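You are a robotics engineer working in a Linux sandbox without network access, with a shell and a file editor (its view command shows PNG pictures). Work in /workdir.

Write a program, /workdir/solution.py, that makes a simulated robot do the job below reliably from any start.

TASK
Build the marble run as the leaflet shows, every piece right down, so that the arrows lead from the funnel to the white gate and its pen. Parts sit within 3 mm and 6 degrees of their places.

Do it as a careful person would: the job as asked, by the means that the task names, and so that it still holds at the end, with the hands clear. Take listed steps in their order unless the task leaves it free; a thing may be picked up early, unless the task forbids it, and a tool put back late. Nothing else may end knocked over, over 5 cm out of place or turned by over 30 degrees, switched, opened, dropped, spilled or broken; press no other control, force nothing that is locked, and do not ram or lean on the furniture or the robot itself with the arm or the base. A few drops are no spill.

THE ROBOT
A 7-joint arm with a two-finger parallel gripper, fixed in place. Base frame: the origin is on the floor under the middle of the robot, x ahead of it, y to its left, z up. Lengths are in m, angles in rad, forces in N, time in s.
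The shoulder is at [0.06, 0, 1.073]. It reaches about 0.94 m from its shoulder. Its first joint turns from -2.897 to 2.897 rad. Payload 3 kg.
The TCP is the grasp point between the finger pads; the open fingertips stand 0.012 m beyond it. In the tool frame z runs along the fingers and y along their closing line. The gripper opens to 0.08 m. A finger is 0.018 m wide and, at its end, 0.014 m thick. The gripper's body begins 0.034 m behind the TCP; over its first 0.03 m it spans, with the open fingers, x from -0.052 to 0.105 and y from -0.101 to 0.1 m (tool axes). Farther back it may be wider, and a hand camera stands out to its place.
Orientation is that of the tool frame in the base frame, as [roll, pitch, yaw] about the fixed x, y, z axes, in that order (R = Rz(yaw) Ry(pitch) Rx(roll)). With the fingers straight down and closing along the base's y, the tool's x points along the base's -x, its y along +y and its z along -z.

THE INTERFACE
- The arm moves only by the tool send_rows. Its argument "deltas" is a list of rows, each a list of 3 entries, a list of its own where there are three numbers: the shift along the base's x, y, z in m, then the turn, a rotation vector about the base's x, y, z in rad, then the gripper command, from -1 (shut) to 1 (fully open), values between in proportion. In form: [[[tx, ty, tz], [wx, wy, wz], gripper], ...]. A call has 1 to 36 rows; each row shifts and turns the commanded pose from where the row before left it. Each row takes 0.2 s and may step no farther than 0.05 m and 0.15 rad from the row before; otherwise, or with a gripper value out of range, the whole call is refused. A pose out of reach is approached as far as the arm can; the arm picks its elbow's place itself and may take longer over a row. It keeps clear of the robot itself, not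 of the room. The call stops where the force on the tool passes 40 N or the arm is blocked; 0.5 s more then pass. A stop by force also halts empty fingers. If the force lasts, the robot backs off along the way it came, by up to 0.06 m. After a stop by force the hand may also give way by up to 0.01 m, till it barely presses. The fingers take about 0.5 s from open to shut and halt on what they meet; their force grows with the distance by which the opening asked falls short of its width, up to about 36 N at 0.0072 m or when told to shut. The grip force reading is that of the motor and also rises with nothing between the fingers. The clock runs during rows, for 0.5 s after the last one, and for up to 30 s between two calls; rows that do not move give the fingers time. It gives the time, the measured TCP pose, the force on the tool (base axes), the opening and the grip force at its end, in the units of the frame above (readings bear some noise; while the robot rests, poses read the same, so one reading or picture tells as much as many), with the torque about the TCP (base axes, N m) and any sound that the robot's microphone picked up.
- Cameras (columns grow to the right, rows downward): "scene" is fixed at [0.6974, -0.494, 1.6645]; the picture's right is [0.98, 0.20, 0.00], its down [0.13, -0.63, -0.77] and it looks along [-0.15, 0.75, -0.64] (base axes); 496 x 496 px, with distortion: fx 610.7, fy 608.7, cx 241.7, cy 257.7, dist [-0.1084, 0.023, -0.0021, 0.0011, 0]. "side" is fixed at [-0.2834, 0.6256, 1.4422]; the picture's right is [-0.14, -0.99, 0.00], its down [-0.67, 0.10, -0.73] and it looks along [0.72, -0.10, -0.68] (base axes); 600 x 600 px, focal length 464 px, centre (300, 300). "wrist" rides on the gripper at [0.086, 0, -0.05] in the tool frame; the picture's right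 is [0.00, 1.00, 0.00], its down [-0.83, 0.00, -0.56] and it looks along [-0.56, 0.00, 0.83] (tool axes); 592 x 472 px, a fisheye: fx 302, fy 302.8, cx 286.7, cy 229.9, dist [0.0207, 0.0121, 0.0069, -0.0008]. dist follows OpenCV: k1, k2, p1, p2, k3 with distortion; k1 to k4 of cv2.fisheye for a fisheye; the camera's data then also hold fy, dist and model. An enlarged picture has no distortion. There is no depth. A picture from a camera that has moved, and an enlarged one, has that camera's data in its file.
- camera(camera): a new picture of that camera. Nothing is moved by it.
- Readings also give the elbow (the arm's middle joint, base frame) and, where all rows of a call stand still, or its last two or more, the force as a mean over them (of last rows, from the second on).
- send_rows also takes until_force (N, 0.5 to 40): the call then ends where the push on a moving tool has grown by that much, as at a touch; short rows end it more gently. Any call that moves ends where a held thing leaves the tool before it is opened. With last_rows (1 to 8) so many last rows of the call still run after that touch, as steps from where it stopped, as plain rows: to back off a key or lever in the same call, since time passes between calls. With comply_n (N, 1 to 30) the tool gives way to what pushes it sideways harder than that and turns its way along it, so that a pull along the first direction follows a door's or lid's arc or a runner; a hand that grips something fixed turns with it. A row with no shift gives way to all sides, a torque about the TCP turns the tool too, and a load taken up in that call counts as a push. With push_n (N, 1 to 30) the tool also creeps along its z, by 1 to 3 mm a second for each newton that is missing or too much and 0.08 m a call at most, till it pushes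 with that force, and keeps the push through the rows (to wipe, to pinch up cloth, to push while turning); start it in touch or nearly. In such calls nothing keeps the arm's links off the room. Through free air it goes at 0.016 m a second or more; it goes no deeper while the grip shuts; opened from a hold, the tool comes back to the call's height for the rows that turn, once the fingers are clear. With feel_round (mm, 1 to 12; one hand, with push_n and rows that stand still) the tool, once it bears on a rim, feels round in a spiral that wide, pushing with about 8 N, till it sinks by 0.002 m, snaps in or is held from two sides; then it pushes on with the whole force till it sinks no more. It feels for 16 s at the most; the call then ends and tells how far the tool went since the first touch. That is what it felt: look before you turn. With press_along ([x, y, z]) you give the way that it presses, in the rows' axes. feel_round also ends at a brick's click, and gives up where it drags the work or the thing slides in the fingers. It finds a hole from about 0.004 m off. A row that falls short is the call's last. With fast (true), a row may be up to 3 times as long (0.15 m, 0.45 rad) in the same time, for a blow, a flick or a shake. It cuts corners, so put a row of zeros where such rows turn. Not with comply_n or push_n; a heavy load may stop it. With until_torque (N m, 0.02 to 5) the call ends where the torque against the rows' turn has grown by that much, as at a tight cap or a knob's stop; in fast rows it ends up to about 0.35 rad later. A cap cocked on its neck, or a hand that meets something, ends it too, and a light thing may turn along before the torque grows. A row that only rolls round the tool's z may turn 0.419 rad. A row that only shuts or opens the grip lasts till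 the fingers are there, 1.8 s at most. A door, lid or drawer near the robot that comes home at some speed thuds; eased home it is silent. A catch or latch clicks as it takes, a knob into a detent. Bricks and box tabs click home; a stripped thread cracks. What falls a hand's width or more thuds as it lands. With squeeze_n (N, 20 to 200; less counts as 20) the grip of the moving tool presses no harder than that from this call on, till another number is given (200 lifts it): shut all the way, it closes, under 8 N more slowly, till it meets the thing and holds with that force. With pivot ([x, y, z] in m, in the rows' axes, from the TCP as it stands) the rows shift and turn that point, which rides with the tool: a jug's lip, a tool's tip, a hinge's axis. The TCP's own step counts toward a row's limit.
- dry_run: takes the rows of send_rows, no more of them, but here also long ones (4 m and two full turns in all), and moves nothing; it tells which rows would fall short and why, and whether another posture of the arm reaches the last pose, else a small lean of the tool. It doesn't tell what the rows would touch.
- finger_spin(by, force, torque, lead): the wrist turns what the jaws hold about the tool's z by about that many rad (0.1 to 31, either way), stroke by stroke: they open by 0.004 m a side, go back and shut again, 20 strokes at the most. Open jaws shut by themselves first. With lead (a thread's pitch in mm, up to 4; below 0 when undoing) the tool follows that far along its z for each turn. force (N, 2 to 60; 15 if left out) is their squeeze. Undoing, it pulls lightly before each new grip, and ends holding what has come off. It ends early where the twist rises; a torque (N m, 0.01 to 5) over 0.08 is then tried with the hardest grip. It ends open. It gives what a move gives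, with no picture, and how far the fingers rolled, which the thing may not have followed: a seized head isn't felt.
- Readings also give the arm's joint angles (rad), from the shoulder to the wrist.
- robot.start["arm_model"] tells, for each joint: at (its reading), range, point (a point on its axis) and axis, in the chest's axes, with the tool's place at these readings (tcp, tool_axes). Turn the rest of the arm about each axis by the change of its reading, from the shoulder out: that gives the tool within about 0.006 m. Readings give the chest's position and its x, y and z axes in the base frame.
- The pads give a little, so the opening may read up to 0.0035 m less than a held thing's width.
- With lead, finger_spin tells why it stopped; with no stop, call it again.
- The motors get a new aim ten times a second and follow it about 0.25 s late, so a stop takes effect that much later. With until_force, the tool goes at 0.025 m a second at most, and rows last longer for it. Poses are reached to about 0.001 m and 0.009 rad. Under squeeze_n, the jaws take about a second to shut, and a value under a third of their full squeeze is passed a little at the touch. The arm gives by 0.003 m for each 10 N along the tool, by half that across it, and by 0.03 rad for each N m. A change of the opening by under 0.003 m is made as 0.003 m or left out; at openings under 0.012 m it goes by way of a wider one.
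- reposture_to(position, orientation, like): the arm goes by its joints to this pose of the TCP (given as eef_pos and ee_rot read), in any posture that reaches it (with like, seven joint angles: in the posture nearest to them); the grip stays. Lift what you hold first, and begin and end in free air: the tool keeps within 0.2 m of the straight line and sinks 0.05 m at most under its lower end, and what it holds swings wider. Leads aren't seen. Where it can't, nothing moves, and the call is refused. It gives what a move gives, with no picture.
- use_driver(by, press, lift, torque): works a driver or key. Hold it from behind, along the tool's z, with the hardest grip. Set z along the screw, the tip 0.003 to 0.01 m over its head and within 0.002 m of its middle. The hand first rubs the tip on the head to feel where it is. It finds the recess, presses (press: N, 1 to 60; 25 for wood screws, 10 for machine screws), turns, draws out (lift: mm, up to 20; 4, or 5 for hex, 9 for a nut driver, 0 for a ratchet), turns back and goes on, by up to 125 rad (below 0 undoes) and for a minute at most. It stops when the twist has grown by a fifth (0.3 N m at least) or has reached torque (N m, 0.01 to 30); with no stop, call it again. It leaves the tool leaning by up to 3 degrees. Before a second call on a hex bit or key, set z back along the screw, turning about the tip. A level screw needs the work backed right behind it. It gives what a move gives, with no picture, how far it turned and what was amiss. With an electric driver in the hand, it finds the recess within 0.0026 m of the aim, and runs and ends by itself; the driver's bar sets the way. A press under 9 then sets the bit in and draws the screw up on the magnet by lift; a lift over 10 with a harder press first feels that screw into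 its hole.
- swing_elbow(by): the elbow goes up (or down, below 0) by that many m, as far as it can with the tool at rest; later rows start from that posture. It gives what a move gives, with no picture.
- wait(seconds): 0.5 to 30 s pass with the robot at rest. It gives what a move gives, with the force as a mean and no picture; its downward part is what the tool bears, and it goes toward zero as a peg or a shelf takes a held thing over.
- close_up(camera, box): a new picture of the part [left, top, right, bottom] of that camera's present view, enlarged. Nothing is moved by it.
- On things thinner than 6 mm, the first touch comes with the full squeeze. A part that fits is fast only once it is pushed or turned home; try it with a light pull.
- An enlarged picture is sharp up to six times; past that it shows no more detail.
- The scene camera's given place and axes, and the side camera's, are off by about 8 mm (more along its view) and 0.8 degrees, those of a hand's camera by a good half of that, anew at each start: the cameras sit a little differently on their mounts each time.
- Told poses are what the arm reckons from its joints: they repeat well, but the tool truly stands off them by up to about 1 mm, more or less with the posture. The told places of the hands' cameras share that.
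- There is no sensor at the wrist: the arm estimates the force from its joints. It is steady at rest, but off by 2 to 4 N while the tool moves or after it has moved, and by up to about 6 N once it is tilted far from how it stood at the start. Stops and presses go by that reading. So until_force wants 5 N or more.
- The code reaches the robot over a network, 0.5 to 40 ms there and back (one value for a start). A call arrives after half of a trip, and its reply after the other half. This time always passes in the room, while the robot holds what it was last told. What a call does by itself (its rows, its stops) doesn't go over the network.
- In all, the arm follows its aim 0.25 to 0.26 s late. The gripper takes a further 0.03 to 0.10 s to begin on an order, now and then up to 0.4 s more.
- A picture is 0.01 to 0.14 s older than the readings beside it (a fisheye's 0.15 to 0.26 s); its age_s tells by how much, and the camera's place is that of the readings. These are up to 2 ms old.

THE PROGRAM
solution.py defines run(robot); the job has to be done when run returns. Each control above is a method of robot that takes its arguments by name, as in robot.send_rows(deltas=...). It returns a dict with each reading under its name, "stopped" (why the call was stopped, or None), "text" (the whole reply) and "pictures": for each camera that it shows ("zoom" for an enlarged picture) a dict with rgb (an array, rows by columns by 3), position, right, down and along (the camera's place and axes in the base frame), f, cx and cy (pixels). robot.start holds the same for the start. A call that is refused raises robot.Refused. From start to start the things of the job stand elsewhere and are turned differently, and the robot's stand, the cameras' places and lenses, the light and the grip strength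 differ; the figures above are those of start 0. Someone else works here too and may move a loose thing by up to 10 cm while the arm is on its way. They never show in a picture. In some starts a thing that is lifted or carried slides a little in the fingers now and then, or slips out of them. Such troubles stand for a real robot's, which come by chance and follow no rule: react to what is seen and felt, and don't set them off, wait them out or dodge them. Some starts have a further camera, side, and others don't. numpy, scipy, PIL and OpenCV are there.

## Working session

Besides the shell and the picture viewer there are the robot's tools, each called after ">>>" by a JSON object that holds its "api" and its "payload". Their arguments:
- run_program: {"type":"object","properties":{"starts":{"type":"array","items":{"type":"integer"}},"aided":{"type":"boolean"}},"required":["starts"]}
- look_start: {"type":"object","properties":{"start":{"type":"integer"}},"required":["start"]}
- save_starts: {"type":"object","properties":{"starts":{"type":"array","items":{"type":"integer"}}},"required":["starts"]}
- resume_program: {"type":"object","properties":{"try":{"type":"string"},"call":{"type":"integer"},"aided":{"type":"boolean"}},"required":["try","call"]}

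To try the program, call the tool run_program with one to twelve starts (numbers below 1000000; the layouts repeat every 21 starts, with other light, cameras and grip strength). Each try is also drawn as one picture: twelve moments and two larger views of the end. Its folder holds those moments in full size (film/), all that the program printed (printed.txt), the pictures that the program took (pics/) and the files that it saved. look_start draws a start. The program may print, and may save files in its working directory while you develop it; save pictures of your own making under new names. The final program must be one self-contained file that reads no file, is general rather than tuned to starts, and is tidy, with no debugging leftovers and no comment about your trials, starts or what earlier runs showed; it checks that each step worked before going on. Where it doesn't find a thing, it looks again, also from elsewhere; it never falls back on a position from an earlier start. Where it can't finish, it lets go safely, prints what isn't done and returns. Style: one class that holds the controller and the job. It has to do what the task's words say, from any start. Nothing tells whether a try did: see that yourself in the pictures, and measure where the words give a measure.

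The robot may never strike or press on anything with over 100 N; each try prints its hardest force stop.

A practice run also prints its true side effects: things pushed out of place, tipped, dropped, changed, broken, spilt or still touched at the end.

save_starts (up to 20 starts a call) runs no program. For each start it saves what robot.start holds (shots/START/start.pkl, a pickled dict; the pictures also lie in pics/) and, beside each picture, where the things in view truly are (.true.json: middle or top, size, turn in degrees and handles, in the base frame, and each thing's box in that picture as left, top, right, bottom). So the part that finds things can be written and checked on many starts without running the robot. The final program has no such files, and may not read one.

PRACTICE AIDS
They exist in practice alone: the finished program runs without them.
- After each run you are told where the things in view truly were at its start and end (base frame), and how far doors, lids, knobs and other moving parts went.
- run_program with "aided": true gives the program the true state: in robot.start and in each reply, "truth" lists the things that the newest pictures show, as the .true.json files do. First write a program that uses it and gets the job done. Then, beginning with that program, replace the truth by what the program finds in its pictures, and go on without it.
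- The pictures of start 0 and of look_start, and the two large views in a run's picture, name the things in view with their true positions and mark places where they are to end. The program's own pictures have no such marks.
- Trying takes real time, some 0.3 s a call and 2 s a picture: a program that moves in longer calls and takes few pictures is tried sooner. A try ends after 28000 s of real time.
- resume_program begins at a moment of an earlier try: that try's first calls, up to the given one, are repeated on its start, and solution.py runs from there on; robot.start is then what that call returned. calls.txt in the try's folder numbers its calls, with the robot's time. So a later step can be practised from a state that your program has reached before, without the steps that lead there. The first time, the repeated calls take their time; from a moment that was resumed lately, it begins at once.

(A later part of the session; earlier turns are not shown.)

>>> {"api": "run_program", "payload": {"starts": [0,3,9,11,13,17,20,14]}}

```text
start 0: the program ran to its end; ended at 1072 s after 840 calls; force stops 0; side effects: none; picture: runs/024_start0/film.png
truly, at the start (base frame, m): marble run base middle [0.437, 0.512, 0.755], turned -96.0 degrees; blue marble tube middle [0.106, 0.622, 0.755], turned 132.0 degrees; blue marble tube middle [0.281, 0.649, 0.767], turned -115.0 degrees; white marble gate middle [0.564, 0.329, 0.767], turned 92.0 degrees; blue marble tube middle [0.137, 0.772, 0.762], turned -143.0 degrees; red marble chute middle [0.775, 0.474, 0.765], turned 107.0 degrees; green marble chute middle [0.361, 0.795, 0.767], turned -44.0 degrees; yellow marble tube middle [0.616, 0.16, 0.762], turned -63.0 degrees; orange marble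 chute middle [0.316, 0.749, 0.767], turned -44.0 degrees; yellow marble tube middle [0.606, 0.25, 0.767], turned 69.0 degrees; purple marble chute middle [0.794, 0.312, 0.765], turned -37.0 degrees; teal marble spire middle [0.221, 0.592, 0.769], turned -33.0 degrees; yellow marble tube middle [0.638, 0.399, 0.767], turned -37.0 degrees; pink marble funnel middle [0.662, 0.31, 0.766], turned -44.0 degrees; blue work board middle [0.474, 0.536, 0.743], turned -44.0 degrees
truly, at the end (base frame, m): marble run base middle [0.438, 0.512, 0.755], turned -96.0 degrees; blue marble tube middle [0.474, 0.613, 0.811], turned -1.0 degrees; blue marble tube middle [0.474, 0.613, 0.777], turned 157.0 degrees; white marble gate middle [0.454, 0.407, 0.777], turned -99.0 degrees; blue marble tube middle [0.464, 0.51, 0.777], turned 133.0 degrees; red marble chute middle [0.459, 0.459, 0.811], turned -96.0 degrees; green marble chute middle [0.469, 0.562, 0.845], turned -95.0 degrees; yellow marble tube middle [0.454, 0.408, 0.946], turned -164.0 degrees; orange marble chute middle [0.469, 0.562, 0.879], turned 85.0 degrees; yellow marble tube middle [0.454, 0.408, 0.879], turned -36.0 degrees; purple marble chute middle [0.459, 0.459, 0.913], turned 84.0 degrees; teal marble spire middle [0.473, 0.613, 0.915], turned -21.0 degrees; yellow marble tube middle [0.454, 0.408, 0.845], turned -136.0 degrees; pink marble funnel middle [0.454, 0.407, 0.979], turned -142.0 degrees; blue work board middle [0.474, 0.536, 0.743], turned -44.0 degrees
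The marble run is built.

start 3: the program ran to its end; ended at 979 s after 783 calls; force stops 0; side effects: none; picture: runs/024_start3/film.png
truly, at the start (base frame, m): marble run base middle [0.492, 0.433, 0.749], turned -43.0 degrees; blue marble tube middle [0.311, 0.819, 0.756], turned -86.0 degrees; blue marble tube middle [0.316, 0.586, 0.762], turned -71.0 degrees; white marble gate middle [0.502, 0.257, 0.762], turned -13.0 degrees; blue marble tube middle [0.319, 0.43, 0.762], turned 69.0 degrees; red marble chute middle [0.809, 0.388, 0.759], turned -21.0 degrees; green marble chute middle [0.354, 0.691, 0.762], turned -40.0 degrees; yellow marble tube middle [0.725, 0.067, 0.756], turned -118.0 degrees; orange marble chute middle [0.215, 0.655, 0.759], turned 170.0 degrees; yellow marble tube middle [0.685, 0.111, 0.762], turned -110.0 degrees; purple marble chute middle [0.713, 0.295, 0.762], turned -43.0 degrees; teal marble spire middle [0.37, 0.334, 0.758], turned -61.0 degrees; yellow marble tube middle [0.671, 0.418, 0.762], turned 90.0 degrees; pink marble funnel middle [0.683, 0.222, 0.761], turned -43.0 degrees; blue work board middle [0.497, 0.438, 0.736], turned -43.0 degrees
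truly, at the end (base frame, m): marble run base middle [0.492, 0.433, 0.749], turned -43.0 degrees; blue marble tube middle [0.431, 0.531, 0.809], turned 109.0 degrees; blue marble tube middle [0.431, 0.53, 0.773], turned -104.0 degrees; white marble gate middle [0.593, 0.378, 0.773], turned -44.0 degrees; blue marble tube middle [0.511, 0.454, 0.773], turned -133.0 degrees; red marble chute middle [0.553, 0.416, 0.809], turned -43.0 degrees; green marble chute middle [0.472, 0.493, 0.846], turned -43.0 degrees; yellow marble tube middle [0.594, 0.377, 0.955], turned -168.0 degrees; orange marble chute middle [0.472, 0.493, 0.882], turned 137.0 degrees; yellow marble tube middle [0.594, 0.378, 0.882], turned -41.0 degrees; purple marble chute middle [0.553, 0.416, 0.919], turned 137.0 degrees; teal marble spire middle [0.431, 0.531, 0.921], turned -101.0 degrees; yellow marble tube middle [0.593, 0.378, 0.846], turned 37.0 degrees; pink marble funnel middle [0.594, 0.377, 0.991], turned -93.0 degrees; blue work board middle [0.497, 0.438, 0.736], turned -43.0 degrees
The marble run is built.

start 9: the program ran to its end; ended at 1534 s after 1221 calls; force stops 0; side effects: none; picture: runs/024_start9/film.png
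truly, at the start (base frame, m): marble run base middle [0.466, 0.333, 0.758], turned -52.0 degrees; blue marble tube middle [0.344, 0.3, 0.771], turned 78.0 degrees; blue marble tube middle [0.265, 0.627, 0.771], turned -175.0 degrees; white marble gate middle [0.482, 0.144, 0.771], turned 4.0 degrees; blue marble tube middle [0.198, 0.476, 0.771], turned -21.0 degrees; red marble chute middle [0.693, 0.295, 0.771], turned -49.0 degrees; green marble chute middle [0.4, 0.606, 0.771], turned -52.0 degrees; yellow marble tube middle [0.513, 0.051, 0.771], turned 36.0 degrees; orange marble chute middle [0.309, 0.549, 0.771], turned 29.0 degrees; yellow marble tube middle [0.578, -0.094, 0.758], turned 85.0 degrees; purple marble chute middle [0.782, 0.155, 0.769], turned -133.0 degrees; teal marble spire middle [0.295, 0.755, 0.755], turned -2.0 degrees; yellow marble tube middle [0.695, -0.019, 0.758], turned 33.0 degrees; pink marble funnel middle [0.623, 0.097, 0.77], turned -52.0 degrees; blue work board middle [0.471, 0.337, 0.745], turned -52.0 degrees
truly, at the end (base frame, m): marble run base middle [0.466, 0.333, 0.758], turned -51.0 degrees; blue marble tube middle [0.416, 0.443, 0.783], turned 51.0 degrees; blue marble tube middle [0.416, 0.443, 0.821], turned 128.0 degrees; white marble gate middle [0.562, 0.259, 0.783], turned -51.0 degrees; blue marble tube middle [0.488, 0.351, 0.783], turned -69.0 degrees; red marble chute middle [0.525, 0.305, 0.821], turned -51.0 degrees; green marble chute middle [0.452, 0.397, 0.859], turned -52.0 degrees; yellow marble tube middle [0.562, 0.26, 0.974], turned 54.0 degrees; orange marble chute middle [0.451, 0.397, 0.898], turned 128.0 degrees; yellow marble tube middle [0.562, 0.26, 0.898], turned -52.0 degrees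; purple marble chute middle [0.525, 0.305, 0.936], turned 129.0 degrees; teal marble spire middle [0.415, 0.443, 0.938], turned -112.0 degrees; yellow marble tube middle [0.562, 0.26, 0.859], turned -4.0 degrees; pink marble funnel middle [0.563, 0.259, 1.011], turned -119.0 degrees; blue work board middle [0.472, 0.337, 0.745], turned -52.0 degrees; marble run leaflet middle [0.572, 0.708, 0.874], turned -51.0 degrees
Setback: the green chute isn't in the hand.
Setback: the yellow tube isn't in the hand.
Setback: the yellow tube isn't in the hand.
Setback: the pink funnel isn't in the hand.
The marble run is built.

start 11: the program ran to its end; ended at 1325 s after 1041 calls; force stops 0; side effects: none; picture: runs/024_start11/film.png
truly, at the start (base frame, m): marble run base middle [0.691, -0.047, 0.751], turned -84.0 degrees; blue marble tube middle [0.565, 0.132, 0.763], turned 127.0 degrees; blue marble tube middle [0.648, 0.15, 0.763], turned -84.0 degrees; white marble gate middle [0.522, -0.238, 0.751], turned 99.0 degrees; blue marble tube middle [0.571, 0.056, 0.763], turned -96.0 degrees; red marble chute middle [0.904, -0.322, 0.761], turned -51.0 degrees; green marble chute middle [0.783, 0.222, 0.763], turned -84.0 degrees; yellow marble tube middle [0.566, -0.152, 0.763], turned -67.0 degrees; orange marble chute middle [0.666, 0.273, 0.763], turned 101.0 degrees; yellow marble tube middle [0.597, -0.456, 0.757], turned -30.0 degrees; purple marble chute middle [0.855, -0.152, 0.761], turned 149.0 degrees; teal marble spire middle [0.565, 0.341, 0.759], turned -119.0 degrees; yellow marble tube middle [0.764, -0.319, 0.763], turned -72.0 degrees; pink marble funnel middle [0.668, -0.304, 0.762], turned 118.0 degrees; blue work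 board middle [0.698, -0.047, 0.739], turned -84.0 degrees
truly, at the end (base frame, m): marble run base middle [0.691, -0.047, 0.751], turned -84.0 degrees; blue marble tube middle [0.706, 0.058, 0.806], turned 66.0 degrees; blue marble tube middle [0.706, 0.058, 0.773], turned -163.0 degrees; white marble gate middle [0.727, -0.145, 0.773], turned -84.0 degrees; blue marble tube middle [0.717, -0.044, 0.773], turned -169.0 degrees; red marble chute middle [0.722, -0.095, 0.806], turned -84.0 degrees; green marble chute middle [0.712, 0.007, 0.84], turned -84.0 degrees; yellow marble tube middle [0.728, -0.145, 0.84], turned -101.0 degrees; orange marble chute middle [0.711, 0.008, 0.873], turned 96.0 degrees; yellow marble tube middle [0.727, -0.145, 0.939], turned -77.0 degrees; purple marble chute middle [0.722, -0.094, 0.906], turned 95.0 degrees; teal marble spire middle [0.706, 0.058, 0.908], turned 156.0 degrees; yellow marble tube middle [0.727, -0.145, 0.873], turned -106.0 degrees; pink marble funnel middle [0.726, -0.145, 0.972], turned 110.0 degrees; blue work board middle [0.699, -0.047, 0.739], turned -84.0 degrees; marble run leaflet middle [0.962, 0.237, 0.869], turned -90.0 degrees
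Setback: the white gate isn't in the hand.
Setback: the pink funnel isn't in the hand.
Setback: no pink funnel was found.
The marble run is built.

start 13: the program ran to its end; ended at 2002 s after 1494 calls; force stops 0; side effects: none; picture: runs/024_start13/film.png
truly, at the start (base frame, m): marble run base middle [0.435, 0.368, 0.764], turned -45.0 degrees; blue marble tube middle [0.108, 0.509, 0.777], turned 128.0 degrees; blue marble tube middle [0.242, 0.495, 0.777], turned 53.0 degrees; white marble gate middle [0.392, 0.144, 0.765], turned 136.0 degrees; blue marble tube middle [0.235, 0.389, 0.777], turned -26.0 degrees; red marble chute middle [0.628, 0.373, 0.777], turned -29.0 degrees; green marble chute middle [0.341, 0.632, 0.777], turned -45.0 degrees; yellow marble tube middle [0.47, 0.077, 0.765], turned -53.0 degrees; orange marble chute middle [0.293, 0.584, 0.777], turned -45.0 degrees; yellow marble tube middle [0.626, -0.018, 0.771], turned 84.0 degrees; purple marble chute middle [0.732, 0.259, 0.774], turned -156.0 degrees; teal marble spire middle [0.137, 0.668, 0.761], turned -130.0 degrees; yellow marble tube middle [0.601, 0.221, 0.777], turned -108.0 degrees; pink marble funnel middle [0.616, 0.15, 0.776], turned -45.0 degrees
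truly, at the end (base frame, m): marble run base middle [0.436, 0.367, 0.764], turned -45.0 degrees; blue marble tube middle [0.455, 0.386, 0.787], turned 125.0 degrees; blue marble tube middle [0.379, 0.463, 0.787], turned 9.0 degrees; white marble gate middle [0.531, 0.309, 0.787], turned -47.0 degrees; blue marble tube middle [0.38, 0.463, 0.823], turned 63.0 degrees; red marble chute middle [0.493, 0.347, 0.823], turned -46.0 degrees; green marble chute middle [0.418, 0.424, 0.858], turned -46.0 degrees; yellow marble tube middle [0.532, 0.309, 0.964], turned 45.0 degrees; orange marble chute middle [0.418, 0.424, 0.894], turned 134.0 degrees; yellow marble tube middle [0.532, 0.309, 0.893], turned 81.0 degrees; purple marble chute middle [0.494, 0.348, 0.929], turned 135.0 degrees; teal marble spire middle [0.379, 0.463, 0.931], turned -52.0 degrees; yellow marble tube middle [0.532, 0.309, 0.858], turned -132.0 degrees; pink marble funnel middle [0.532, 0.309, 0.999], turned -94.0 degrees; blue work board middle [0.44, 0.373, 0.752], turned -45.0 degrees
Setback: the blue tube isn't in the hand.
Setback: the blue tube isn't in the hand.
Setback: the blue tube has slid too far in the hand.
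Setback: the blue tube has slid too far in the hand.
Setback: the blue tube has slid too far in the hand.
Setback: the blue tube has slid too far in the hand.
Setback: the blue tube has slid too far in the hand.
Setback: the blue tube has slid too far in the hand.
Setback: the yellow tube isn't in the hand.
The marble run is built.

start 17: the program ran to its end; ended at 1169 s after 939 calls; force stops 2, the hardest at 40 N; side effects: none; picture: runs/024_start17/film.png
truly, at the start (base frame, m): marble run base middle [0.518, -0.079, 0.757], turned -90.0 degrees; blue marble tube middle [0.403, 0.084, 0.769], turned -134.0 degrees; blue marble tube middle [0.518, 0.145, 0.769], turned -3.0 degrees; white marble gate middle [0.38, -0.228, 0.769], turned -50.0 degrees; blue marble tube middle [0.337, -0.109, 0.757], turned 3.0 degrees; red marble chute middle [0.63, -0.233, 0.769], turned 99.0 degrees; green marble chute middle [0.633, 0.191, 0.769], turned -90.0 degrees; yellow marble tube middle [0.533, -0.516, 0.763], turned 87.0 degrees; orange marble chute middle [0.568, 0.167, 0.769], turned -90.0 degrees; yellow marble tube middle [0.429, -0.507, 0.757], turned -174.0 degrees; purple marble chute middle [0.648, -0.39, 0.767], turned 45.0 degrees; teal marble spire middle [0.489, 0.291, 0.771], turned -160.0 degrees; yellow marble tube middle [0.497, -0.289, 0.769], turned -90.0 degrees; pink marble funnel middle [0.496, -0.379, 0.768], turned -90.0 degrees; blue work board middle [0.525, -0.079, 0.744], turned -90.0 degrees
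truly, at the end (base frame, m): marble run base middle [0.518, -0.079, 0.757], turned -90.0 degrees; blue marble tube middle [0.546, -0.078, 0.78], turned 139.0 degrees; blue marble tube middle [0.546, 0.032, 0.78], turned -21.0 degrees; white marble gate middle [0.545, -0.188, 0.78], turned -90.0 degrees; blue marble tube middle [0.546, 0.032, 0.816], turned 57.0 degrees; red marble chute middle [0.546, -0.133, 0.816], turned -90.0 degrees; green marble chute middle [0.547, -0.023, 0.852], turned -90.0 degrees; yellow marble tube middle [0.546, -0.188, 0.888], turned 21.0 degrees; orange marble chute middle [0.547, -0.023, 0.888], turned 90.0 degrees; yellow marble tube middle [0.546, -0.188, 0.959], turned 36.0 degrees; purple marble chute middle [0.546, -0.133, 0.924], turned 90.0 degrees; teal marble spire middle [0.547, 0.032, 0.926], turned 106.0 degrees; yellow marble tube middle [0.546, -0.188, 0.852], turned -135.0 degrees; pink marble funnel middle [0.546, -0.188, 0.994], turned -95.0 degrees; blue work board middle [0.525, -0.079, 0.744], turned -90.0 degrees
The marble run is built.

start 20: the program ran to its end; ended at 1097 s after 874 calls; force stops 0; side effects: none; picture: runs/024_start20/film.png
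truly, at the start (base frame, m): marble run base middle [0.329, -0.465, 0.756], turned -133.0 degrees; blue marble tube middle [0.257, -0.27, 0.755], turned 52.0 degrees; blue marble tube middle [0.442, -0.647, 0.755], turned -46.0 degrees; white marble gate middle [0.185, -0.456, 0.768], turned 18.0 degrees; blue marble tube middle [0.4, -0.241, 0.768], turned 172.0 degrees; red marble chute middle [0.287, -0.779, 0.766], turned -5.0 degrees; green marble chute middle [0.591, -0.356, 0.768], turned -133.0 degrees; yellow marble tube middle [0.127, -0.568, 0.768], turned 115.0 degrees; orange marble chute middle [0.598, -0.222, 0.766], turned 5.0 degrees; yellow marble tube middle [0.022, -0.591, 0.768], turned 46.0 degrees; purple marble chute middle [0.188, -0.688, 0.768], turned -133.0 degrees; teal marble spire middle [0.239, -0.404, 0.77], turned -6.0 degrees; yellow marble tube middle [0.305, -0.633, 0.768], turned 48.0 degrees; pink marble funnel middle [0.115, -0.659, 0.767], turned -133.0 degrees; blue work board middle [0.334, -0.47, 0.743], turned -133.0 degrees
truly, at the end (base frame, m): marble run base middle [0.329, -0.465, 0.756], turned -133.0 degrees; blue marble tube middle [0.422, -0.405, 0.814], turned -20.0 degrees; blue marble tube middle [0.349, -0.484, 0.778], turned -110.0 degrees; white marble gate middle [0.275, -0.562, 0.778], turned -133.0 degrees; blue marble tube middle [0.422, -0.406, 0.778], turned 137.0 degrees; red marble chute middle [0.312, -0.523, 0.814], turned -133.0 degrees; green marble chute middle [0.386, -0.445, 0.849], turned -133.0 degrees; yellow marble tube middle [0.275, -0.562, 0.884], turned 18.0 degrees; orange marble chute middle [0.386, -0.445, 0.884], turned 47.0 degrees; yellow marble tube middle [0.275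, -0.563, 0.954], turned -73.0 degrees; purple marble chute middle [0.312, -0.524, 0.919], turned 47.0 degrees; teal marble spire middle [0.422, -0.406, 0.921], turned -52.0 degrees; yellow marble tube middle [0.275, -0.562, 0.849], turned 160.0 degrees; pink marble funnel middle [0.275, -0.563, 0.988], turned 105.0 degrees; blue work board middle [0.334, -0.47, 0.743], turned -133.0 degrees
The marble run is built.

start 14: the program ran to its end; ended at 1034 s after 796 calls; force stops 0; side effects: none; picture: runs/024_start14/film.png
truly, at the start (base frame, m): marble run base middle [0.385, 0.335, 0.757], turned 59.0 degrees; blue marble tube middle [0.089, 0.606, 0.764], turned -19.0 degrees; blue marble tube middle [0.244, 0.47, 0.77], turned -49.0 degrees; white marble gate middle [0.355, 0.104, 0.758], turned 120.0 degrees; blue marble tube middle [0.166, 0.449, 0.77], turned 16.0 degrees; red marble chute middle [0.633, 0.237, 0.77], turned 132.0 degrees; green marble chute middle [0.266, 0.664, 0.767], turned 149.0 degrees; yellow marble tube middle [0.434, 0.161, 0.77], turned -39.0 degrees; orange marble chute middle [0.261, 0.56, 0.77], turned -49.0 degrees; yellow marble tube middle [0.624, -0.033, 0.764], turned -159.0 degrees; purple marble chute middle [0.6, 0.173, 0.77], turned -49.0 degrees; teal marble spire middle [0.167, 0.653, 0.766], turned -36.0 degrees; yellow marble tube middle [0.537, 0.25, 0.77], turned -82.0 degrees; pink marble funnel middle [0.582, 0.099, 0.769], turned -51.0 degrees; blue work board middle [0.398, 0.338, 0.745], turned -49.0 degrees
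truly, at the end (base frame, m): marble run base middle [0.385, 0.336, 0.757], turned 59.0 degrees; blue marble tube middle [0.307, 0.257, 0.815], turned -87.0 degrees; blue marble tube middle [0.307, 0.257, 0.78], turned -96.0 degrees; white marble gate middle [0.417, 0.441, 0.78], turned 59.0 degrees; blue marble tube middle [0.362, 0.349, 0.78], turned -50.0 degrees; red marble chute middle [0.389, 0.395, 0.815], turned 59.0 degrees; green marble chute middle [0.334, 0.303, 0.85], turned 59.0 degrees; yellow marble tube middle [0.416, 0.44, 0.885], turned -3.0 degrees; orange marble chute middle [0.334, 0.303, 0.885], turned -121.0 degrees; yellow marble tube middle [0.417, 0.441, 0.955], turned -90.0 degrees; purple marble chute middle [0.389, 0.395, 0.92], turned -121.0 degrees; teal marble spire middle [0.307, 0.258, 0.922], turned -147.0 degrees; yellow marble tube middle [0.416, 0.441, 0.85], turned 114.0 degrees; pink marble funnel middle [0.417, 0.441, 0.989], turned 2.0 degrees; blue work board middle [0.398, 0.338, 0.745], turned -49.0 degrees
The marble run is built.
```

```bash
cd /workdir && python lg.py 024 -b
```

```text
== 024_start0
3 blue t90 park (39.8 50.0)  L0.4 w28.9 L0.1
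4 red t4 park (21.5 25.0)  L0.3 w29.6 L0.2
5 green t0 park (15.0 15.0)  L0.1 w29.6 L-0.0
[1373] END 13 clock 1071.7
   min swings 17 insp 0.73 refi 0.73 pick 0.67 hold 0.66 sock 0.44 track 0.5 find 0.76 worst [1.8, -2.2]
== 024_start3
2 white t0 fin (9.9 10.0)  L-0.3 w33.0 L-0.1 seat[0.4, -0.1, -0.3] yaw-2.5 NOT seat[0.5, -0.2, -0.1] yaw-2.2
4 red t5 park (12.5 15.0)  L-0.4 w33.0 L0.1
[1118] END 13 clock 978.6
   min swings 6 insp 0.72 refi 0.73 pick 0.72 hold 0.66 sock 0.66 track 0.54 find 0.65 worst [1.3, -2.2]
== 024_start9
5 green t0 park (0.1 0.0)  L0.1 w33.5 L0.2
[486] SETBACK the green chute isnt in the hand pic 83 travel>follow>check_grip
[606] SETBACK the yellow tube isnt in the hand pic 107 travel>follow>check_grip
6 yellow t90 fin (29.8 60.0)  L0.6 w33.2
[685] SETBACK the yellow tube isnt in the hand pic 120 travel>follow>check_grip
6 yellow t90 park (10.0 10.0)  L0.3 w32.9 L0.1
6 yellow t90 park (40.2 50.0)  L-0.9 w33.6 L-0.4
6 yellow t90 park (50.0 40.0)  L-0.3 w33.5 L-0.1
8 yellow t90 park (50.1 40.0)  L-0.3 w33.5 L-0.1
9 teal t116 park (3.9 3.4)  L-0.3 w32.9 <meas teal 0.66 2.7 [195]> L4.4 <insp teal 0.39 3.7 [197, 199]>
9 teal t116 fin (56.2 60.0)  L-0.6 w32.9 L0.8 seat[-0.6, 0.1, -0.2]
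[1492] SETBACK the pink funnel isnt in the hand pic 233 travel>follow>check_grip
 <show yellow 0.0 0.0 []> <show teal 0.0 0.0 []>
[1641] END 13 clock 1533.5
   min insp 0.39 refi 0.61 pick 0.67 hold 0.55 sock 0.0 track 0.52 find 0.71 swings 10 show 0.0 worst [1.5, -2.0]
== 024_start11
2 white t91 park (31.1 60.0)  L0.6 w28.6
[276] SETBACK the white gate isnt in the hand pic 44 travel>follow>check_grip
2 white t90 park (10.2 10.0)  L0.1 w29.0 L-0.2
2 white t90 park (39.9 50.0)  L-0.0 w28.6 L-0.1
4 red t4 park (26.3 30.0)  L-0.2 w29.5 L-0.0
[1220] SETBACK the pink funnel isnt in the hand pic 185 travel>follow>check_grip
 <show yellow 0.0 0.0 []>
SURVEY scale 0.9256 base (690.8 -45.6 751.5) (-84.2) missing ['pink']
[1273] SETBACK no pink funnel was found pic 197 run>build>advance
 <show yellow 0.0 0.0 []> <show teal 0.0 0.0 []>
[1452] END 13 clock 1325.0
   min swings 16 insp 0.66 refi 0.66 pick 0.67 hold 0.54 sock 0.36 track 0.57 find 0.76 show 0.0 worst [1.0, -2.2]
== 024_start13
[176] SETBACK the blue tube isnt in the hand pic 22 travel>follow>check_grip
[287] SETBACK the blue tube isnt in the hand pic 46 travel>follow>check_grip
2 white t92 park (18.4 20.0)  L0.0 w30.5 <meas white 0.36 2.3 [71]> L0.5 <insp white 0.6 5.3 [73, 75]>
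2 white t90 park (49.8 40.0)  L0.1 w31.4 L0.3
3 blue t90 fin (29.8 60.0)  L0.3 w30.9
[561] SETBACK the blue tube has slid too far in the hand pic 94 advance>insert>tool_for
 <insp blue 0.74 2.6 [104, 106]>
3 blue t90 fin (29.9 60.0)  L-0.4 w31.1
[651] SETBACK the blue tube has slid too far in the hand pic 108 advance>insert>tool_for
 L-0.3 <show blue 0.3 1.0 [114, 113, 115, 111]> <show blue 0.23 0.9 [118, 120]>
3 blue t90 fin (29.9 60.0)  L-0.2 w30.8
[757] SETBACK the blue tube has slid too far in the hand pic 126 advance>insert>tool_for
3 blue t90 fin (29.8 60.0)  L-0.3 w30.8
[845] SETBACK the blue tube has slid too far in the hand pic 140 advance>insert>tool_for
 L0.1 <show blue 0.24 0.8 [146, 145, 147, 143]> <show blue 0.15 0.8 [150, 152]>
3 blue t90 fin (29.9 60.0)  L-0.3 w31.2
[942] SETBACK the blue tube has slid too far in the hand pic 158 advance>insert>tool_for
 <insp blue 0.75 4.3 [168, 170]>
3 blue t90 fin (29.9 60.0)  L-0.1 w30.8
[1048] SETBACK the blue tube has slid too far in the hand pic 172 advance>insert>tool_for
3 blue t90 fin (29.8 60.0)  L0.1 w30.7 L0.1 seat[0.2, -0.2, -0.1]
9 teal t116 park (1.0 1.6)  L-0.1 w30.2 L-0.1
9 teal t116 fin (56.4 60.0)  L-0.0 w30.2 L0.6 seat[0.3, 0.2, -0.3]
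11 yellow t93 park (12.4 15.0)  L0.2 w30.5 <meas yellow 0.29 3.5 [280]> L0.5
11 yellow t90 park (54.6 35.0)  L0.6 w31.0
[1733] SETBACK the yellow tube isnt in the hand pic 285 travel>follow>check_grip
11 yellow t91 park (50.7 40.0)  L-0.5 w31.0 L0.1
[2020] END 13 clock 2002.0
   min insp 0.59 refi 0.64 pick 0.7 track 0.55 show 0.15 hold 0.43 sock 0.49 find 0.72 swings 11 worst [1.1, -2.0]
== 024_start14
2 white t91 park (19.4 20.0)  L-0.4 w30.2 L-0.3 <insp white 0.25 4.6 [47, 49]>
2 white t90 park (50.0 40.0)  L0.2 w30.8 L0.0
5 green t3 fin (8.1 5.0)  L0.5 w22.9 L6.6 seat[-0.2, -0.5, -0.2] yaw0.6
[1156] END 13 clock 1034.2
   min insp 0.25 refi 0.7 pick 0.72 hold 0.65 sock 0.59 track 0.53 find 0.74 swings 8 worst [1.3, -3.0]
== 024_start17
2 white t0 fin (14.8 15.0)  L-0.5 w32.0 L0.2 seat[-0.2, 0.3, -0.3] yaw4.3 NOT seat[0.2, 0.3, -0.4] yaw4.3 NOT
2 white t0 fin (5.0 5.0)  L0.1 w32.5 L-0.2 seat[-0.3, -0.0, -0.3] yaw-5.2 NOT seat[-0.2, -0.0, -0.2] yaw-5.2 NOT
3 blue t92 park (23.2 25.0)  L-0.4 w31.2
[465]    follow False stopped in row 7: the force on the tool passed its limit at 40 N (the readings are from after the stop); the c short (0.2 0.7 -5.1) q [0.5, 0.3, -0.1, 2.6, -0.8, 0.5, -0.4] F [0.
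3 blue t91 park (46.3 45.0)  L-0.4 w31.8 L0.1
[614]    follow False stopped in row 5: the force on the tool passed its limit at 40 N (the readings are from after the stop); the c short (0.1 0.0 -4.9) q [0.2, 0.4, -0.5, 2.3, 0.5, 0.5, 0.9] F [-0.6
11 yellow t90 park (29.9 60.0)  L0.2 w31.2 L0.7
[1304] END 13 clock 1169.4
   min insp 0.71 refi 0.71 pick 0.69 hold 0.67 sock 0.27 track 0.56 find 0.73 swings 14 worst [1.4, -0.1]
== 024_start20
1 blue t90 park (5.2 5.0)  L-0.1 w30.2 L-0.3
1 blue t90 park (39.9 50.0)  L-0.6 w30.2 L0.1
3 blue t90 park (19.7 20.0)  L-0.1 w30.2 L-0.5
3 blue t92 park (31.7 60.0)  L0.3 w30.2 L0.2
5 green t0 fin (0.1 0.0)  L0.1 w22.7 L3.9 seat[-0.3, -0.4, 0.1] yaw-0.1
8 yellow t0 fin (5.0 5.0)  L-0.2 w31.7 L-0.0 seat[-0.3, -0.0, -0.7] <insp teal 0.58 3.6 [142, 144]>
10 purple t0 fin (5.1 5.0)  L-0.3 w23.4 L3.0 seat[-0.1, -0.2, 0.3] yaw-0.1
[1204] END 13 clock 1097.2
   min swings 13 insp 0.58 refi 0.58 pick 0.56 hold 0.56 sock 0.57 track 0.5 find 0.62 worst [1.0, 0.8]
```

```bash
cd /workdir; for s in 9 11 13; do echo == $s; grep -E "PLAN|SETBACK" runs/024_start$s/log.txt | grep -B1 -A1 "isn't in the hand" | cut -d' ' -f2-11 | cut -c1-70 | grep -v SETB; done; sed -n '/PLAN 3 blue/,/pic 126/p' runs/024_start13/log.txt | grep -E "PLAN|measure|socket|SETB|lower|grip" | cut -d' ' -f2- | cut -c1-130 | uniq
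```

```text
== 9
PLAN 5 green chute (687.5 212.2 773.1) tilt 0 final
PLAN 5 green chute (684.8 212.0 773.1) tilt 0 final
PLAN 6 yellow tube (513.5 51.6 773.1) tilt 0 final
PLAN 6 yellow tube (519.1 121.9 764.9) tilt 90 final
PLAN 6 yellow tube (594.4 136.7 764.2) tilt 90 park(686.4
--
PLAN 12 pink funnel (623.1 97.1 773.2) tilt 0 final
PLAN 12 pink funnel (623.3 96.4 773.0) tilt 0 final
== 11
PLAN 2 white gate (519.8 -238.1 750.7) tilt 91 park(587.4
PLAN 2 white gate (603.0 -18.7 757.1) tilt 90 park(586.8
--
PLAN 12 pink funnel (667.0 -303.3 763.9) tilt 0 final
== 13
PLAN 0 blue tube (242.0 494.6 778.5) tilt 0 final
PLAN 0 blue tube (312.2 483.2 778.4) tilt 0 final
PLAN 1 blue tube (234.0 388.7 778.7) tilt 0 final
PLAN 1 blue tube (108.0 508.5 778.0) tilt 0 final
--
PLAN 11 yellow tube (121.5 520.5 770.5) tilt 90 park(121.3
PLAN 11 yellow tube (117.2 510.9 770.8) tilt 91 park(121.3
PLAN 3 blue tube (298.4 388.5 770.5) tilt 90 final hold (-0.3 2.6 18.2) leans (29.8 60.0) clock 555.1
  lower (0.3) xy (0.2 -0.1)
  grip 0.0309 34.5
   refit measure_hold blue 0.69 (-0.6 -0.7 -0.0)(0.1 0.3 -1.5) [94]
   refit measure_hold blue 0.69 (1.3 3.4 -1.8)(3.2 -1.0 0.2) [94]
   refit measure_hold blue 0.69 (0.0 -0.0 0.0)(0.0 0.0 -0.5) [94]
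   refit socket_pose blue 0.73 (-0.2 0.2 0.3)(-0.1 0.4 -0.4) [94]
SETBACK the blue tube has slid too far in the hand pic 94 advance>insert>tool_for
  lower (-0.2) xy (-0.4 -0.2)
PLAN 3 blue tube (295.6 390.6 770.8) tilt 90 final hold (-0.6 2.5 18.2) leans (29.9 60.0) clock 659.5
  lower (-0.4) xy (0.6 0.4)
  grip 0.0311 34.0
   refit measure_hold blue 0.76 (-0.5 -0.0 0.6)(0.3 0.2 -0.6) [108]
   refit measure_hold blue 0.76 (-0.0 0.0 0.0)(0.0 0.0 -0.1) [108]
   refit socket_pose blue 0.81 (-0.6 0.2 0.9)(0.2 0.0 -1.4) [108]
SETBACK the blue tube has slid too far in the hand pic 108 advance>insert>tool_for
  lower (-0.3) xy (0.3 0.1)
PLAN 3 blue tube (291.1 396.7 770.8) tilt 90 final hold (-0.0 2.6 18.2) leans (29.9 60.0) clock 769.1
  lower (-0.2) xy (0.1 -0.0)
  grip 0.0308 33.3
   refit measure_hold blue 0.78 (-1.6 -0.3 0.2)(0.3 0.5 -3.6) [126]
   refit measure_hold blue 0.78 (2.9 -0.2 -1.5)(0.2 -2.9 -3.7) [126]
   refit measure_hold blue 0.78 (-0.1 0.0 0.0)(-0.0 0.0 -0.6) [126]
   refit socket_pose blue 0.81 (-0.4 0.3 0.4)(-0.9 -1.1 1.1) [126]
SETBACK the blue tube has slid too far in the hand pic 126 advance>insert>tool_for
PLAN 3 blue tube (290.6 397.5 770.7) tilt 90 final hold (-0.2 2.6 18.2) leans (29.8 60.0) clock 869.2
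  lower (-0.3) xy (-0.1 -0.3)
  grip 0.0308 34.3
   refit measure_hold blue 0.75 (-1.2 -0.2 0.2)(0.3 0.2 -2.2) [140]
   refit measure_hold blue 0.62 (3.0 0.1 -1.5)(0.5 -1.5 0.4) [140]
   refit measure_hold blue 0.75 (0.0 0.0 0.0)(0.0 -0.0 0.5) [140]
   refit socket_pose blue 0.81 (-0.5 -0.2 0.8)(0.1 0.7 0.5) [140]
SETBACK the blue tube has slid too far in the hand pic 140 advance>insert>tool_for
  lower (0.1) xy (0.1 -0.4)
PLAN 3 blue tube (284.6 404.5 770.6) tilt 90 final hold (-0.1 2.6 18.2) leans (29.9 60.0) clock 980.1
  lower (-0.3) xy (0.2 -0.4)
  grip 0.0312 34.1
   refit measure_hold blue 0.75 (-1.1 0.3 0.7)(0.4 0.1 -0.9) [158]
   refit measure_hold blue 0.74 (-0.0 0.0 0.0)(-0.0 0.0 -0.9) [158]
   refit socket_pose blue 0.84 (-0.5 0.1 0.7)(0.1 -0.3 -0.7) [158]
SETBACK the blue tube has slid too far in the hand pic 158 advance>insert>tool_for
  lower (0.1) xy (0.0 -0.2)
PLAN 3 blue tube (281.1 408.6 770.1) tilt 90 final hold (-0.4 2.6 18.2) leans (29.9 60.0) clock 1078.6
  lower (-0.1) xy (-0.0 -0.2)
  grip 0.0308 33.6
   refit measure_hold blue 0.68 (-0.4 -0.8 0.3)(-0.1 0.5 -0.1) [172]
   refit measure_hold blue 0.69 (1.0 2.9 -2.3)(3.0 -0.7 -0.8) [172]
   refit measure_hold blue 0.69 (0.0 0.0 -0.0)(-0.0 0.0 -0.8) [172]
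   refit socket_pose blue 0.74 (0.1 -0.4 0.5)(-0.1 0.6 -0.2) [172]
SETBACK the blue tube has slid too far in the hand pic 172 advance>insert>tool_for
  lower (0.1) xy (0.0 0.4)
PLAN 3 blue tube (281.2 408.8 769.9) tilt 90 final hold (-0.6 2.5 33.9) leans (29.8 60.0) clock 1183.5
  lower (0.1) xy (-0.3 0.1)
  grip 0.0307 34.0
   refit measure_hold blue 0.75 (-0.3 -0.4 0.2)(0.4 -0.1 -2.1) [186]
   refit measure_hold blue 0.74 (-0.0 0.0 0.0)(-0.0 0.0 -0.6) [186]
   refit socket_pose blue 0.79 (-0.4 0.1 0.3)(0.3 0.4 1.6) [186]
   refit measure_hold blue 0.74 (0.1 -0.0 0.1)(-0.0 0.1 -2.5) [187]
   refit measure_hold blue 0.37 (0.1 -0.4 -1.4)(2.8 -10.6 -1.0) [187]
   refit measure_hold blue 0.74 (-0.0 0.0 -0.0)(-0.0 -0.0 -1.1) [187]
  lower (0.1) xy (0.4 0.4)
PLAN 4 red chute (627.7 372.6 778.0) tilt 0 final hold (0.0 0.0 23.6) leans (0.1 0.0) clock 1245.8
  lower (0.4) xy (-0.2 -0.3)
  grip 0.0232 34.0
   refit measure_hold red 0.77 (0.9 -0.3 0.3)(-1.0 1.2 0.2) [197]
   refit measure_hold red 0.77 (0.5 0.0 -0.6)(-0.9 1.2 0.2) [197]
   refit measure_hold red 0.77 (0.0 0.0 0.0)(0.0 -0.0 -0.0) [197]
   refit socket_pose blue 0.73 (0.9 -0.0 -0.3)(0.3 -0.0 -1.8) [197]
   refit socket_pose white 0.65 (0.3 0.2 -0.1)(-0.6 0.4 0.4) [197]
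   refit measure_hold red 0.78 (-0.3 -0.2 -0.4)(0.1 -0.1 0.0) [198]
   refit measure_hold red 0.78 (0.0 -0.5 0.4)(0.1 -0.1 0.0) [198]
   refit measure_hold red 0.78 (-0.0 0.0 0.0)(0.0 -0.0 -0.0) [198]
  lower (-0.6) xy (0.8 -0.1)
PLAN 5 green chute (340.6 631.5 778.4) tilt 0 final hold (0.0 0.0 23.6) leans (0.1 0.0) clock 1302.8
  lower (-0.7) xy (-0.4 0.7)
  grip 0.0236 33.9
   refit measure_hold green 0.78 (0.1 -0.3 -0.7)(-0.0 -0.1 0.3) [208]
   refit measure_hold green 0.78 (-0.5 0.4 1.1)(-0.0 -0.1 0.3) [208]
   refit measure_hold green 0.78 (0.0 -0.0 -0.0)(-0.0 -0.0 0.0) [208]
   refit socket_pose blue 0.60 (-0.4 -0.2 -0.0)(0.5 -0.4 0.3) [208]
   refit socket_pose red 0.87 (-0.0 0.1 -0.5)(0.4 0.3 0.7) [208]
   refit measure_hold green 0.79 (-0.3 0.3 0.3)(0.0 0.1 -0.0) [209]
   refit measure_hold green 0.79 (-0.0 -0.0 -0.0)(-0.0 0.0 -0.0) [209]
  lower (0.2) xy (0.2 0.0)
PLAN 6 yellow tube (600.2 221.1 778.2) tilt 0 final hold (0.1 -0.2 35.4) leans (5.1 5.0) clock 1359.8
  lower (0.6) xy (0.2 0.4)
  grip 0.0314 33.6
   refit measure_hold yellow 0.80 (0.1 -0.1 0.1)(0.3 0.1 -0.6) [219]
   refit measure_hold yellow 0.78 (-0.0 -0.0 0.0)(0.0 0.0 -1.0) [219]
   refit socket_pose red 0.74 (-0.4 -0.4 0.3)(0.2 -0.0 -0.1) [219]
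   refit measure_hold yellow 0.71 (-0.0 0.3 -0.1)(-1.7 0.0 1.1) [220]
   refit measure_hold yellow 0.71 (-0.0 -0.0 0.0)(-0.0 -0.0 1.3) [220]
  lower (0.3) xy (0.1 0.4)
PLAN 7 orange chute (292.6 584.0 778.2) tilt 0 final hold (0.0 0.0 23.6) leans (0.0 0.0) clock 1413.3
  lower (-0.7) xy (-0.5 -0.1)
  grip 0.0236 34.0
   refit measure_hold orange 0.82 (0.6 0.1 -0.4)(0.0 0.0 0.5) [230]
   refit measure_hold orange 0.82 (0.0 -0.0 -0.0)(-0.0 -0.0 -0.0) [230]
   refit socket_pose green 0.57 (1.1 0.3 -0.7)(0.1 -0.3 0.2) [230]
   refit measure_hold orange 0.83 (0.0 -0.3 -0.0)(0.1 -0.1 -0.0) [231]
   refit measure_hold orange 0.83 (0.0 0.0 0.0)(0.0 -0.0 -0.0) [231]
  lower (0.3) xy (-0.4 0.1)
PLAN 8 yellow tube (625.6 -17.5 772.4) tilt 0 final hold (0.3 0.0 35.4) leans (4.9 5.0) clock 1471.5
  lower (-0.4) xy (-0.2 0.3)
  grip 0.0314 33.8
   refit measure_hold yellow 0.84 (0.1 0.5 0.0)(-0.2 -0.1 0.3) [241]
   refit measure_hold yellow 0.84 (0.0 0.0 0.0)(-0.0 -0.0 0.2) [241]
   refit socket_pose yellow 0.84 (0.3 0.4 -0.3)(0.5 -0.3 -1.9) [241]
   refit measure_hold yellow 0.86 (-0.4 -0.1 0.0)(0.0 0.1 -3.2) [242]
   refit measure_hold yellow 0.86 (-0.0 -0.0 0.0)(-0.0 -0.0 -1.7) [242]
  lower (0.0) xy (0.8 0.2)
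PLAN 9 teal spire (137.2 667.6 762.3) tilt 116 park(225.7 597.8 777.8) hold (-0.0 2.7 17.9) leans (1.0 1.6) clock 1532.1
  lower (-0.1) xy (-0.0 -0.3)
  grip 0.0302 34.1
   refit measure_hold teal 0.85 (-0.7 -0.1 -1.2)(0.0 -0.1 -0.0) [252]
   refit measure_hold teal 0.75 (-0.4 -1.1 -0.4)(-1.2 -1.3 4.3) [252]
   refit measure_hold teal 0.85 (-0.0 -0.0 -0.0)(0.1 -0.1 0.1) [252]
  lower (-0.1) xy (0.1 1.1)
PLAN 9 teal spire (206.5 605.8 767.3) tilt 116 final hold (-0.2 6.1 22.7) leans (56.4 60.0) clock 1570.7
  lower (-0.0) xy (0.3 -0.4)
  grip 0.0302 33.9
   refit measure_hold teal 0.67 (-0.0 -1.2 0.1)(-0.6 0.3 -0.2) [258]
   refit measure_hold teal 0.43 (0.6 0.2 -0.8)(0.5 1.8 -4.5) [258]
   refit measure_hold teal 0.67 (-0.0 -0.0 0.0)(0.0 0.0 1.3) [258]
   refit socket_pose orange 0.67 (0.8 0.5 0.5)(1.1 -0.7 -0.2) [258]
   refit measure_hold teal 0.66 (0.2 0.1 0.1)(-0.0 -0.1 -2.9) [259]
   refit measure_hold teal 0.63 (-0.0 -0.0 -0.0)(0.1 -0.0 -0.8) [259]
  lower (0.6) xy (-0.2 -0.5)
PLAN 10 purple chute (731.5 259.3 776.2) tilt 3 final hold (0.3 0.0 23.6) leans (2.1 5.0) clock 1632.8
  lower (0.3) xy (0.2 0.1)
  grip 0.0229 34.1
   refit measure_hold purple 0.74 (-0.4 -0.2 -0.6)(0.1 0.1 0.1) [269]
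   refit measure_hold purple 0.74 (-0.7 0.1 0.2)(0.1 0.1 0.1) [269]
   refit measure_hold purple 0.74 (0.0 0.0 -0.0)(-0.0 -0.0 -0.0) [269]
   refit socket_pose orange 0.77 (-0.6 -0.5 -0.3)(0.2 0.2 0.0) [269]
   refit socket_pose yellow 0.49 (-0.0 -0.1 -0.0)(0.9 1.9 1.3) [269]
   refit measure_hold purple 0.76 (-0.1 0.4 0.2)(0.0 -0.1 0.1) [270]
   refit measure_hold purple 0.76 (0.0 0.0 0.0)(0.0 -0.0 0.0) [270]
  lower (0.5) xy (0.2 0.4)
PLAN 11 yellow tube (468.3 76.5 765.5) tilt 93 park(143.1 530.2 770.2) hold (0.0 2.9 31.6) leans (12.4 15.0) clock 1692.3
  lower (0.2) xy (-0.3 -0.1)
  grip 0.0305 34.0
   refit measure_hold yellow 0.29 (3.5 0.7 0.6)(-0.8 0.5 1.2) [280]
   refit measure_hold yellow 0.62 (0.8 0.1 0.2)(0.4 -1.4 0.8) [280]
   refit measure_hold yellow 0.63 (-0.1 -0.0 -0.3)(0.6 -0.5 -0.1) [280]
  lower (0.5) xy (0.3 -0.4)
PLAN 11 yellow tube (121.5 520.5 770.5) tilt 90 park(121.3 521.1 754.5) hold (-0.0 1.7 34.9) leans (54.6 35.0) clock 1745.3
  lower (0.6) xy (0.1 0.3)
  grip 0.031 33.8
SETBACK the yellow tube isn't in the hand pic 285 travel>follow>check_grip
PLAN 11 yellow tube (117.2 510.9 770.8) tilt 91 park(121.3 521.1 754.5) hold (0.0 1.9 34.7) leans (50.7 40.0) clock 1829.8
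  lower (-0.5) xy (-0.1 -0.5)
  grip 0.031 34.2
   refit measure_hold yellow 0.69 (0.5 -1.0 -0.8)(-0.8 -0.3 0.9) [299]
   refit measure_hold yellow 0.55 (1.2 -0.4 -1.5)(8.6 -3.0 -2.6) [299]
   refit measure_hold yellow 0.70 (-0.0 0.0 0.0)(-0.1 0.0 0.3) [299]
  lower (0.1) xy (0.4 0.3)
PLAN 11 yellow tube (121.7 521.3 778.3) tilt 0 final hold (-0.2 0.1 35.4) leans (4.9 5.0) clock 1877.3
  lower (0.0) xy (-0.1 0.4)
  grip 0.0315 34.2
   refit measure_hold yellow 0.78 (-0.2 -0.2 -0.3)(0.1 0.2 -4.8) [305]
   refit measure_hold yellow 0.78 (3.7 0.4 2.5)(0.0 0.2 -5.1) [305]
   refit measure_hold yellow 0.78 (-0.0 -0.0 -0.0)(-0.0 0.0 -2.8) [305]
   refit socket_pose purple 0.76 (0.1 -0.4 0.2)(0.2 -0.2 -0.1) [305]
   refit measure_hold yellow 0.76 (0.3 0.0 -0.2)(0.3 -0.2 -4.5) [306]
   refit measure_hold yellow 0.77 (0.0 0.0 0.0)(0.0 0.0 2.4) [306]
  lower (-0.3) xy (0.6 0.1)
PLAN 12 pink funnel (615.5 149.8 778.4) tilt 0 final hold (0.2 0.1 40.3) leans (5.2 5.0) clock 1939.2
  lower (0.1) xy (0.3 -0.1)
  grip 0.0566 34.1
   refit measure_hold pink 0.79 (-0.0 -0.4 -0.6)(0.1 -0.2 2.3) [316]
   refit measure_hold pink 0.79 (-0.0 0.0 0.0)(0.0 -0.0 0.0) [316]
   refit socket_pose yellow 0.83 (0.8 0.3 -0.6)(0.1 -0.2 3.3) [316]
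   refit measure_hold pink 0.80 (0.2 -0.2 -0.1)(-0.1 0.0 1.2) [317]
   refit measure_hold pink 0.80 (-0.0 -0.0 -0.0)(0.0 -0.0 -0.0) [317]
  lower (0.0) xy (0.8 -0.0)
```

```bash
cd /workdir && grep -B9 -A2 "passed its limit" runs/024_start17/log.txt | cut -d' ' -f2- | cut -c1-230 | grep -v "app "; grep -E "white" runs/024_start17/log.txt | awk '{$1="";print}' | cut -c1-100 | uniq | head -40
```

```text
  lower (-0.4) xy (-0.6 0.2)
  grip 0.0312 31.7
   refit measure_hold blue 0.79 (-0.5 0.3 0.4)(-0.1 0.2 -0.2) [78]
   refit measure_hold blue 0.79 (-0.5 0.3 0.4)(-0.1 0.2 -0.2) [78]
   refit measure_hold blue 0.79 (0.0 0.0 -0.0)(-0.0 0.1 0.0) [78]
   follow False stopped in row 7: the force on the tool passed its limit at 40 N (the readings are from after the stop); the c short (0.2 0.7 -5.1) q [0.5, 0.3, -0.1, 2.6, -0.8, 0.5, -0.4] F [0.4, 0.3, 1.6]
  lower (0.1) xy (-0.2 -0.7)
   refit inspect blue 0.76 (-1.2 0.2 0.3)(1.3 7.6 0.4) [80, 82]
--
   refit measure_hold red 0.76 (-0.0 0.0 -0.0)(0.0 0.0 0.0) [101]
   refit socket_pose blue 0.78 (0.5 0.3 -0.3)(1.2 -1.7 -4.6) [101]
   refit socket_pose white 0.65 (-0.3 0.2 -0.0)(-0.2 0.0 0.7) [101]
   refit measure_hold red 0.75 (-0.1 -0.1 0.1)(0.0 -0.1 0.0) [102]
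   refit measure_hold red 0.75 (-0.1 -0.1 0.1)(0.0 -0.1 0.0) [102]
   refit measure_hold red 0.75 (-0.0 -0.0 0.0)(-0.0 0.0 0.0) [102]
   follow False stopped in row 5: the force on the tool passed its limit at 40 N (the readings are from after the stop); the c short (0.1 0.0 -4.9) q [0.2, 0.4, -0.5, 2.3, 0.5, 0.5, 0.9] F [-0.6, 0.6, 0.7]
  lower (-0.1) xy (-0.1 -0.0)
  track True (0.2 0.0 -0.6)(-0.1 -0.1 -0.1) 0.56
 refit inspect white 0.82 (-0.1 0.2 0.7)(0.1 -0.2 -1.5) [41, 43]
 refit refine white 0.82 (-0.0 -0.0 -0.0)(-0.0 -0.0 -0.1) [41, 43]
 PLAN 2 white gate (380.7 -227.7 770.6) tilt 0 final hold (0.6 0.4 35.9) leans (14.8 15.0) clock 252
 refit pick white 0.82 (-0.2 -0.3 -0.1)(-0.0 0.3 4.0) [44]
 refit measure_hold white 0.79 (-0.1 0.2 0.2)(0.2 0.2 -3.2) [45]
 refit measure_hold white 0.81 (-0.0 0.0 0.0)(0.0 -0.0 -1.4) [45]
 refit measure_hold white 0.78 (-0.1 -0.3 -0.2)(-0.0 -0.1 -0.9) [46]
 refit measure_hold white 0.78 (-0.3 -0.1 0.7)(-0.0 -0.1 -1.7) [46]
 refit measure_hold white 0.78 (0.0 0.0 0.0)(-0.0 -0.0 1.3) [46]
 refit find_askew white 0.77 (-0.1 0.5 0.2)(-0.1 0.0 4.7) [48, 50]
 refit refine white 0.77 (0.1 -0.0 -0.0)(-0.0 -0.1 -0.4) [48, 50]
 seated 2 white False (-0.2 0.3 -0.3)(-0.1 -0.0 4.3)
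 refit inspect white 0.81 (0.3 -0.0 -0.1)(0.2 0.0 0.5) [52, 54]
 refit refine white 0.81 (0.0 0.0 -0.0)(0.0 -0.1 -0.4) [52, 54]
 seated 2 white False (0.2 0.3 -0.4)(0.0 -0.1 4.3)
 PLAN 2 white gate (546.2 -187.8 781.6) tilt 0 final hold (0.2 0.1 35.9) leans (5.0 5.0) clock 310.3
 refit pick white 0.79 (-0.2 -0.4 0.3)(0.1 0.0 -8.2) [55]
 refit measure_hold white 0.80 (0.2 0.1 -0.1)(-0.1 -0.0 2.4) [56]
 refit measure_hold white 0.81 (-0.0 0.0 0.0)(0.0 0.0 0.6) [56]
 refit measure_hold white 0.83 (0.4 -0.3 0.0)(0.0 -0.0 1.5) [57]
 refit measure_hold white 0.84 (0.0 -0.0 0.0)(-0.0 0.0 0.8) [57]
 refit find_askew white 0.81 (0.3 0.1 2.2)(-0.4 -5.7 -4.8) [59, 61]
 refit find_askew white 0.81 (-0.2 0.1 0.1)(-0.1 -0.0 -4.8) [59, 61]
 refit refine white 0.80 (0.0 0.0 -0.0)(-0.0 -0.0 -0.4) [59, 61]
 seated 2 white False (-0.3 -0.0 -0.3)(-0.1 -0.0 -5.2)
 refit inspect white 0.80 (0.0 -0.0 0.1)(0.3 0.0 0.3) [63, 65]
 refit refine white 0.80 (0.0 -0.0 -0.0)(-0.0 -0.1 -0.3) [63, 65]
 seated 2 white False (-0.2 -0.0 -0.2)(0.2 -0.1 -5.2)
 PLAN 2 white gate (545.9 -187.9 781.7) tilt 0 final hold (-0.4 0.3 35.9) leans (9.8 10.0) clock 367
 refit pick white 0.78 (-0.1 -0.2 -0.1)(0.0 0.1 0.2) [66]
 refit measure_hold white 0.82 (0.5 -0.6 -0.4)(-0.1 -0.2 -1.0) [67]
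 refit measure_hold white 0.82 (0.0 0.0 -0.0)(0.0 -0.0 -0.0) [67]
 refit measure_hold white 0.82 (0.0 -0.1 0.3)(0.1 -0.1 -0.1) [68]
 refit measure_hold white 0.66 (0.1 -0.0 -1.0)(-1.6 1.0 -0.5) [68]
 refit measure_hold white 0.82 (-0.0 -0.0 0.0)(-0.0 -0.0 -0.0) [68]
 refit find_askew white 0.80 (0.1 -0.1 -0.4)(-0.0 -0.1 0.1) [70, 72]
 refit refine white 0.80 (0.0 0.0 -0.0)(0.0 -0.0 -0.1) [70, 72]
 seated 2 white True (-0.0 0.1 -0.3)(0.0 -0.1 -0.1)
 refit socket_pose white 0.65 (-0.3 0.2 -0.0)(-0.2 0.0 0.7) [101]
```

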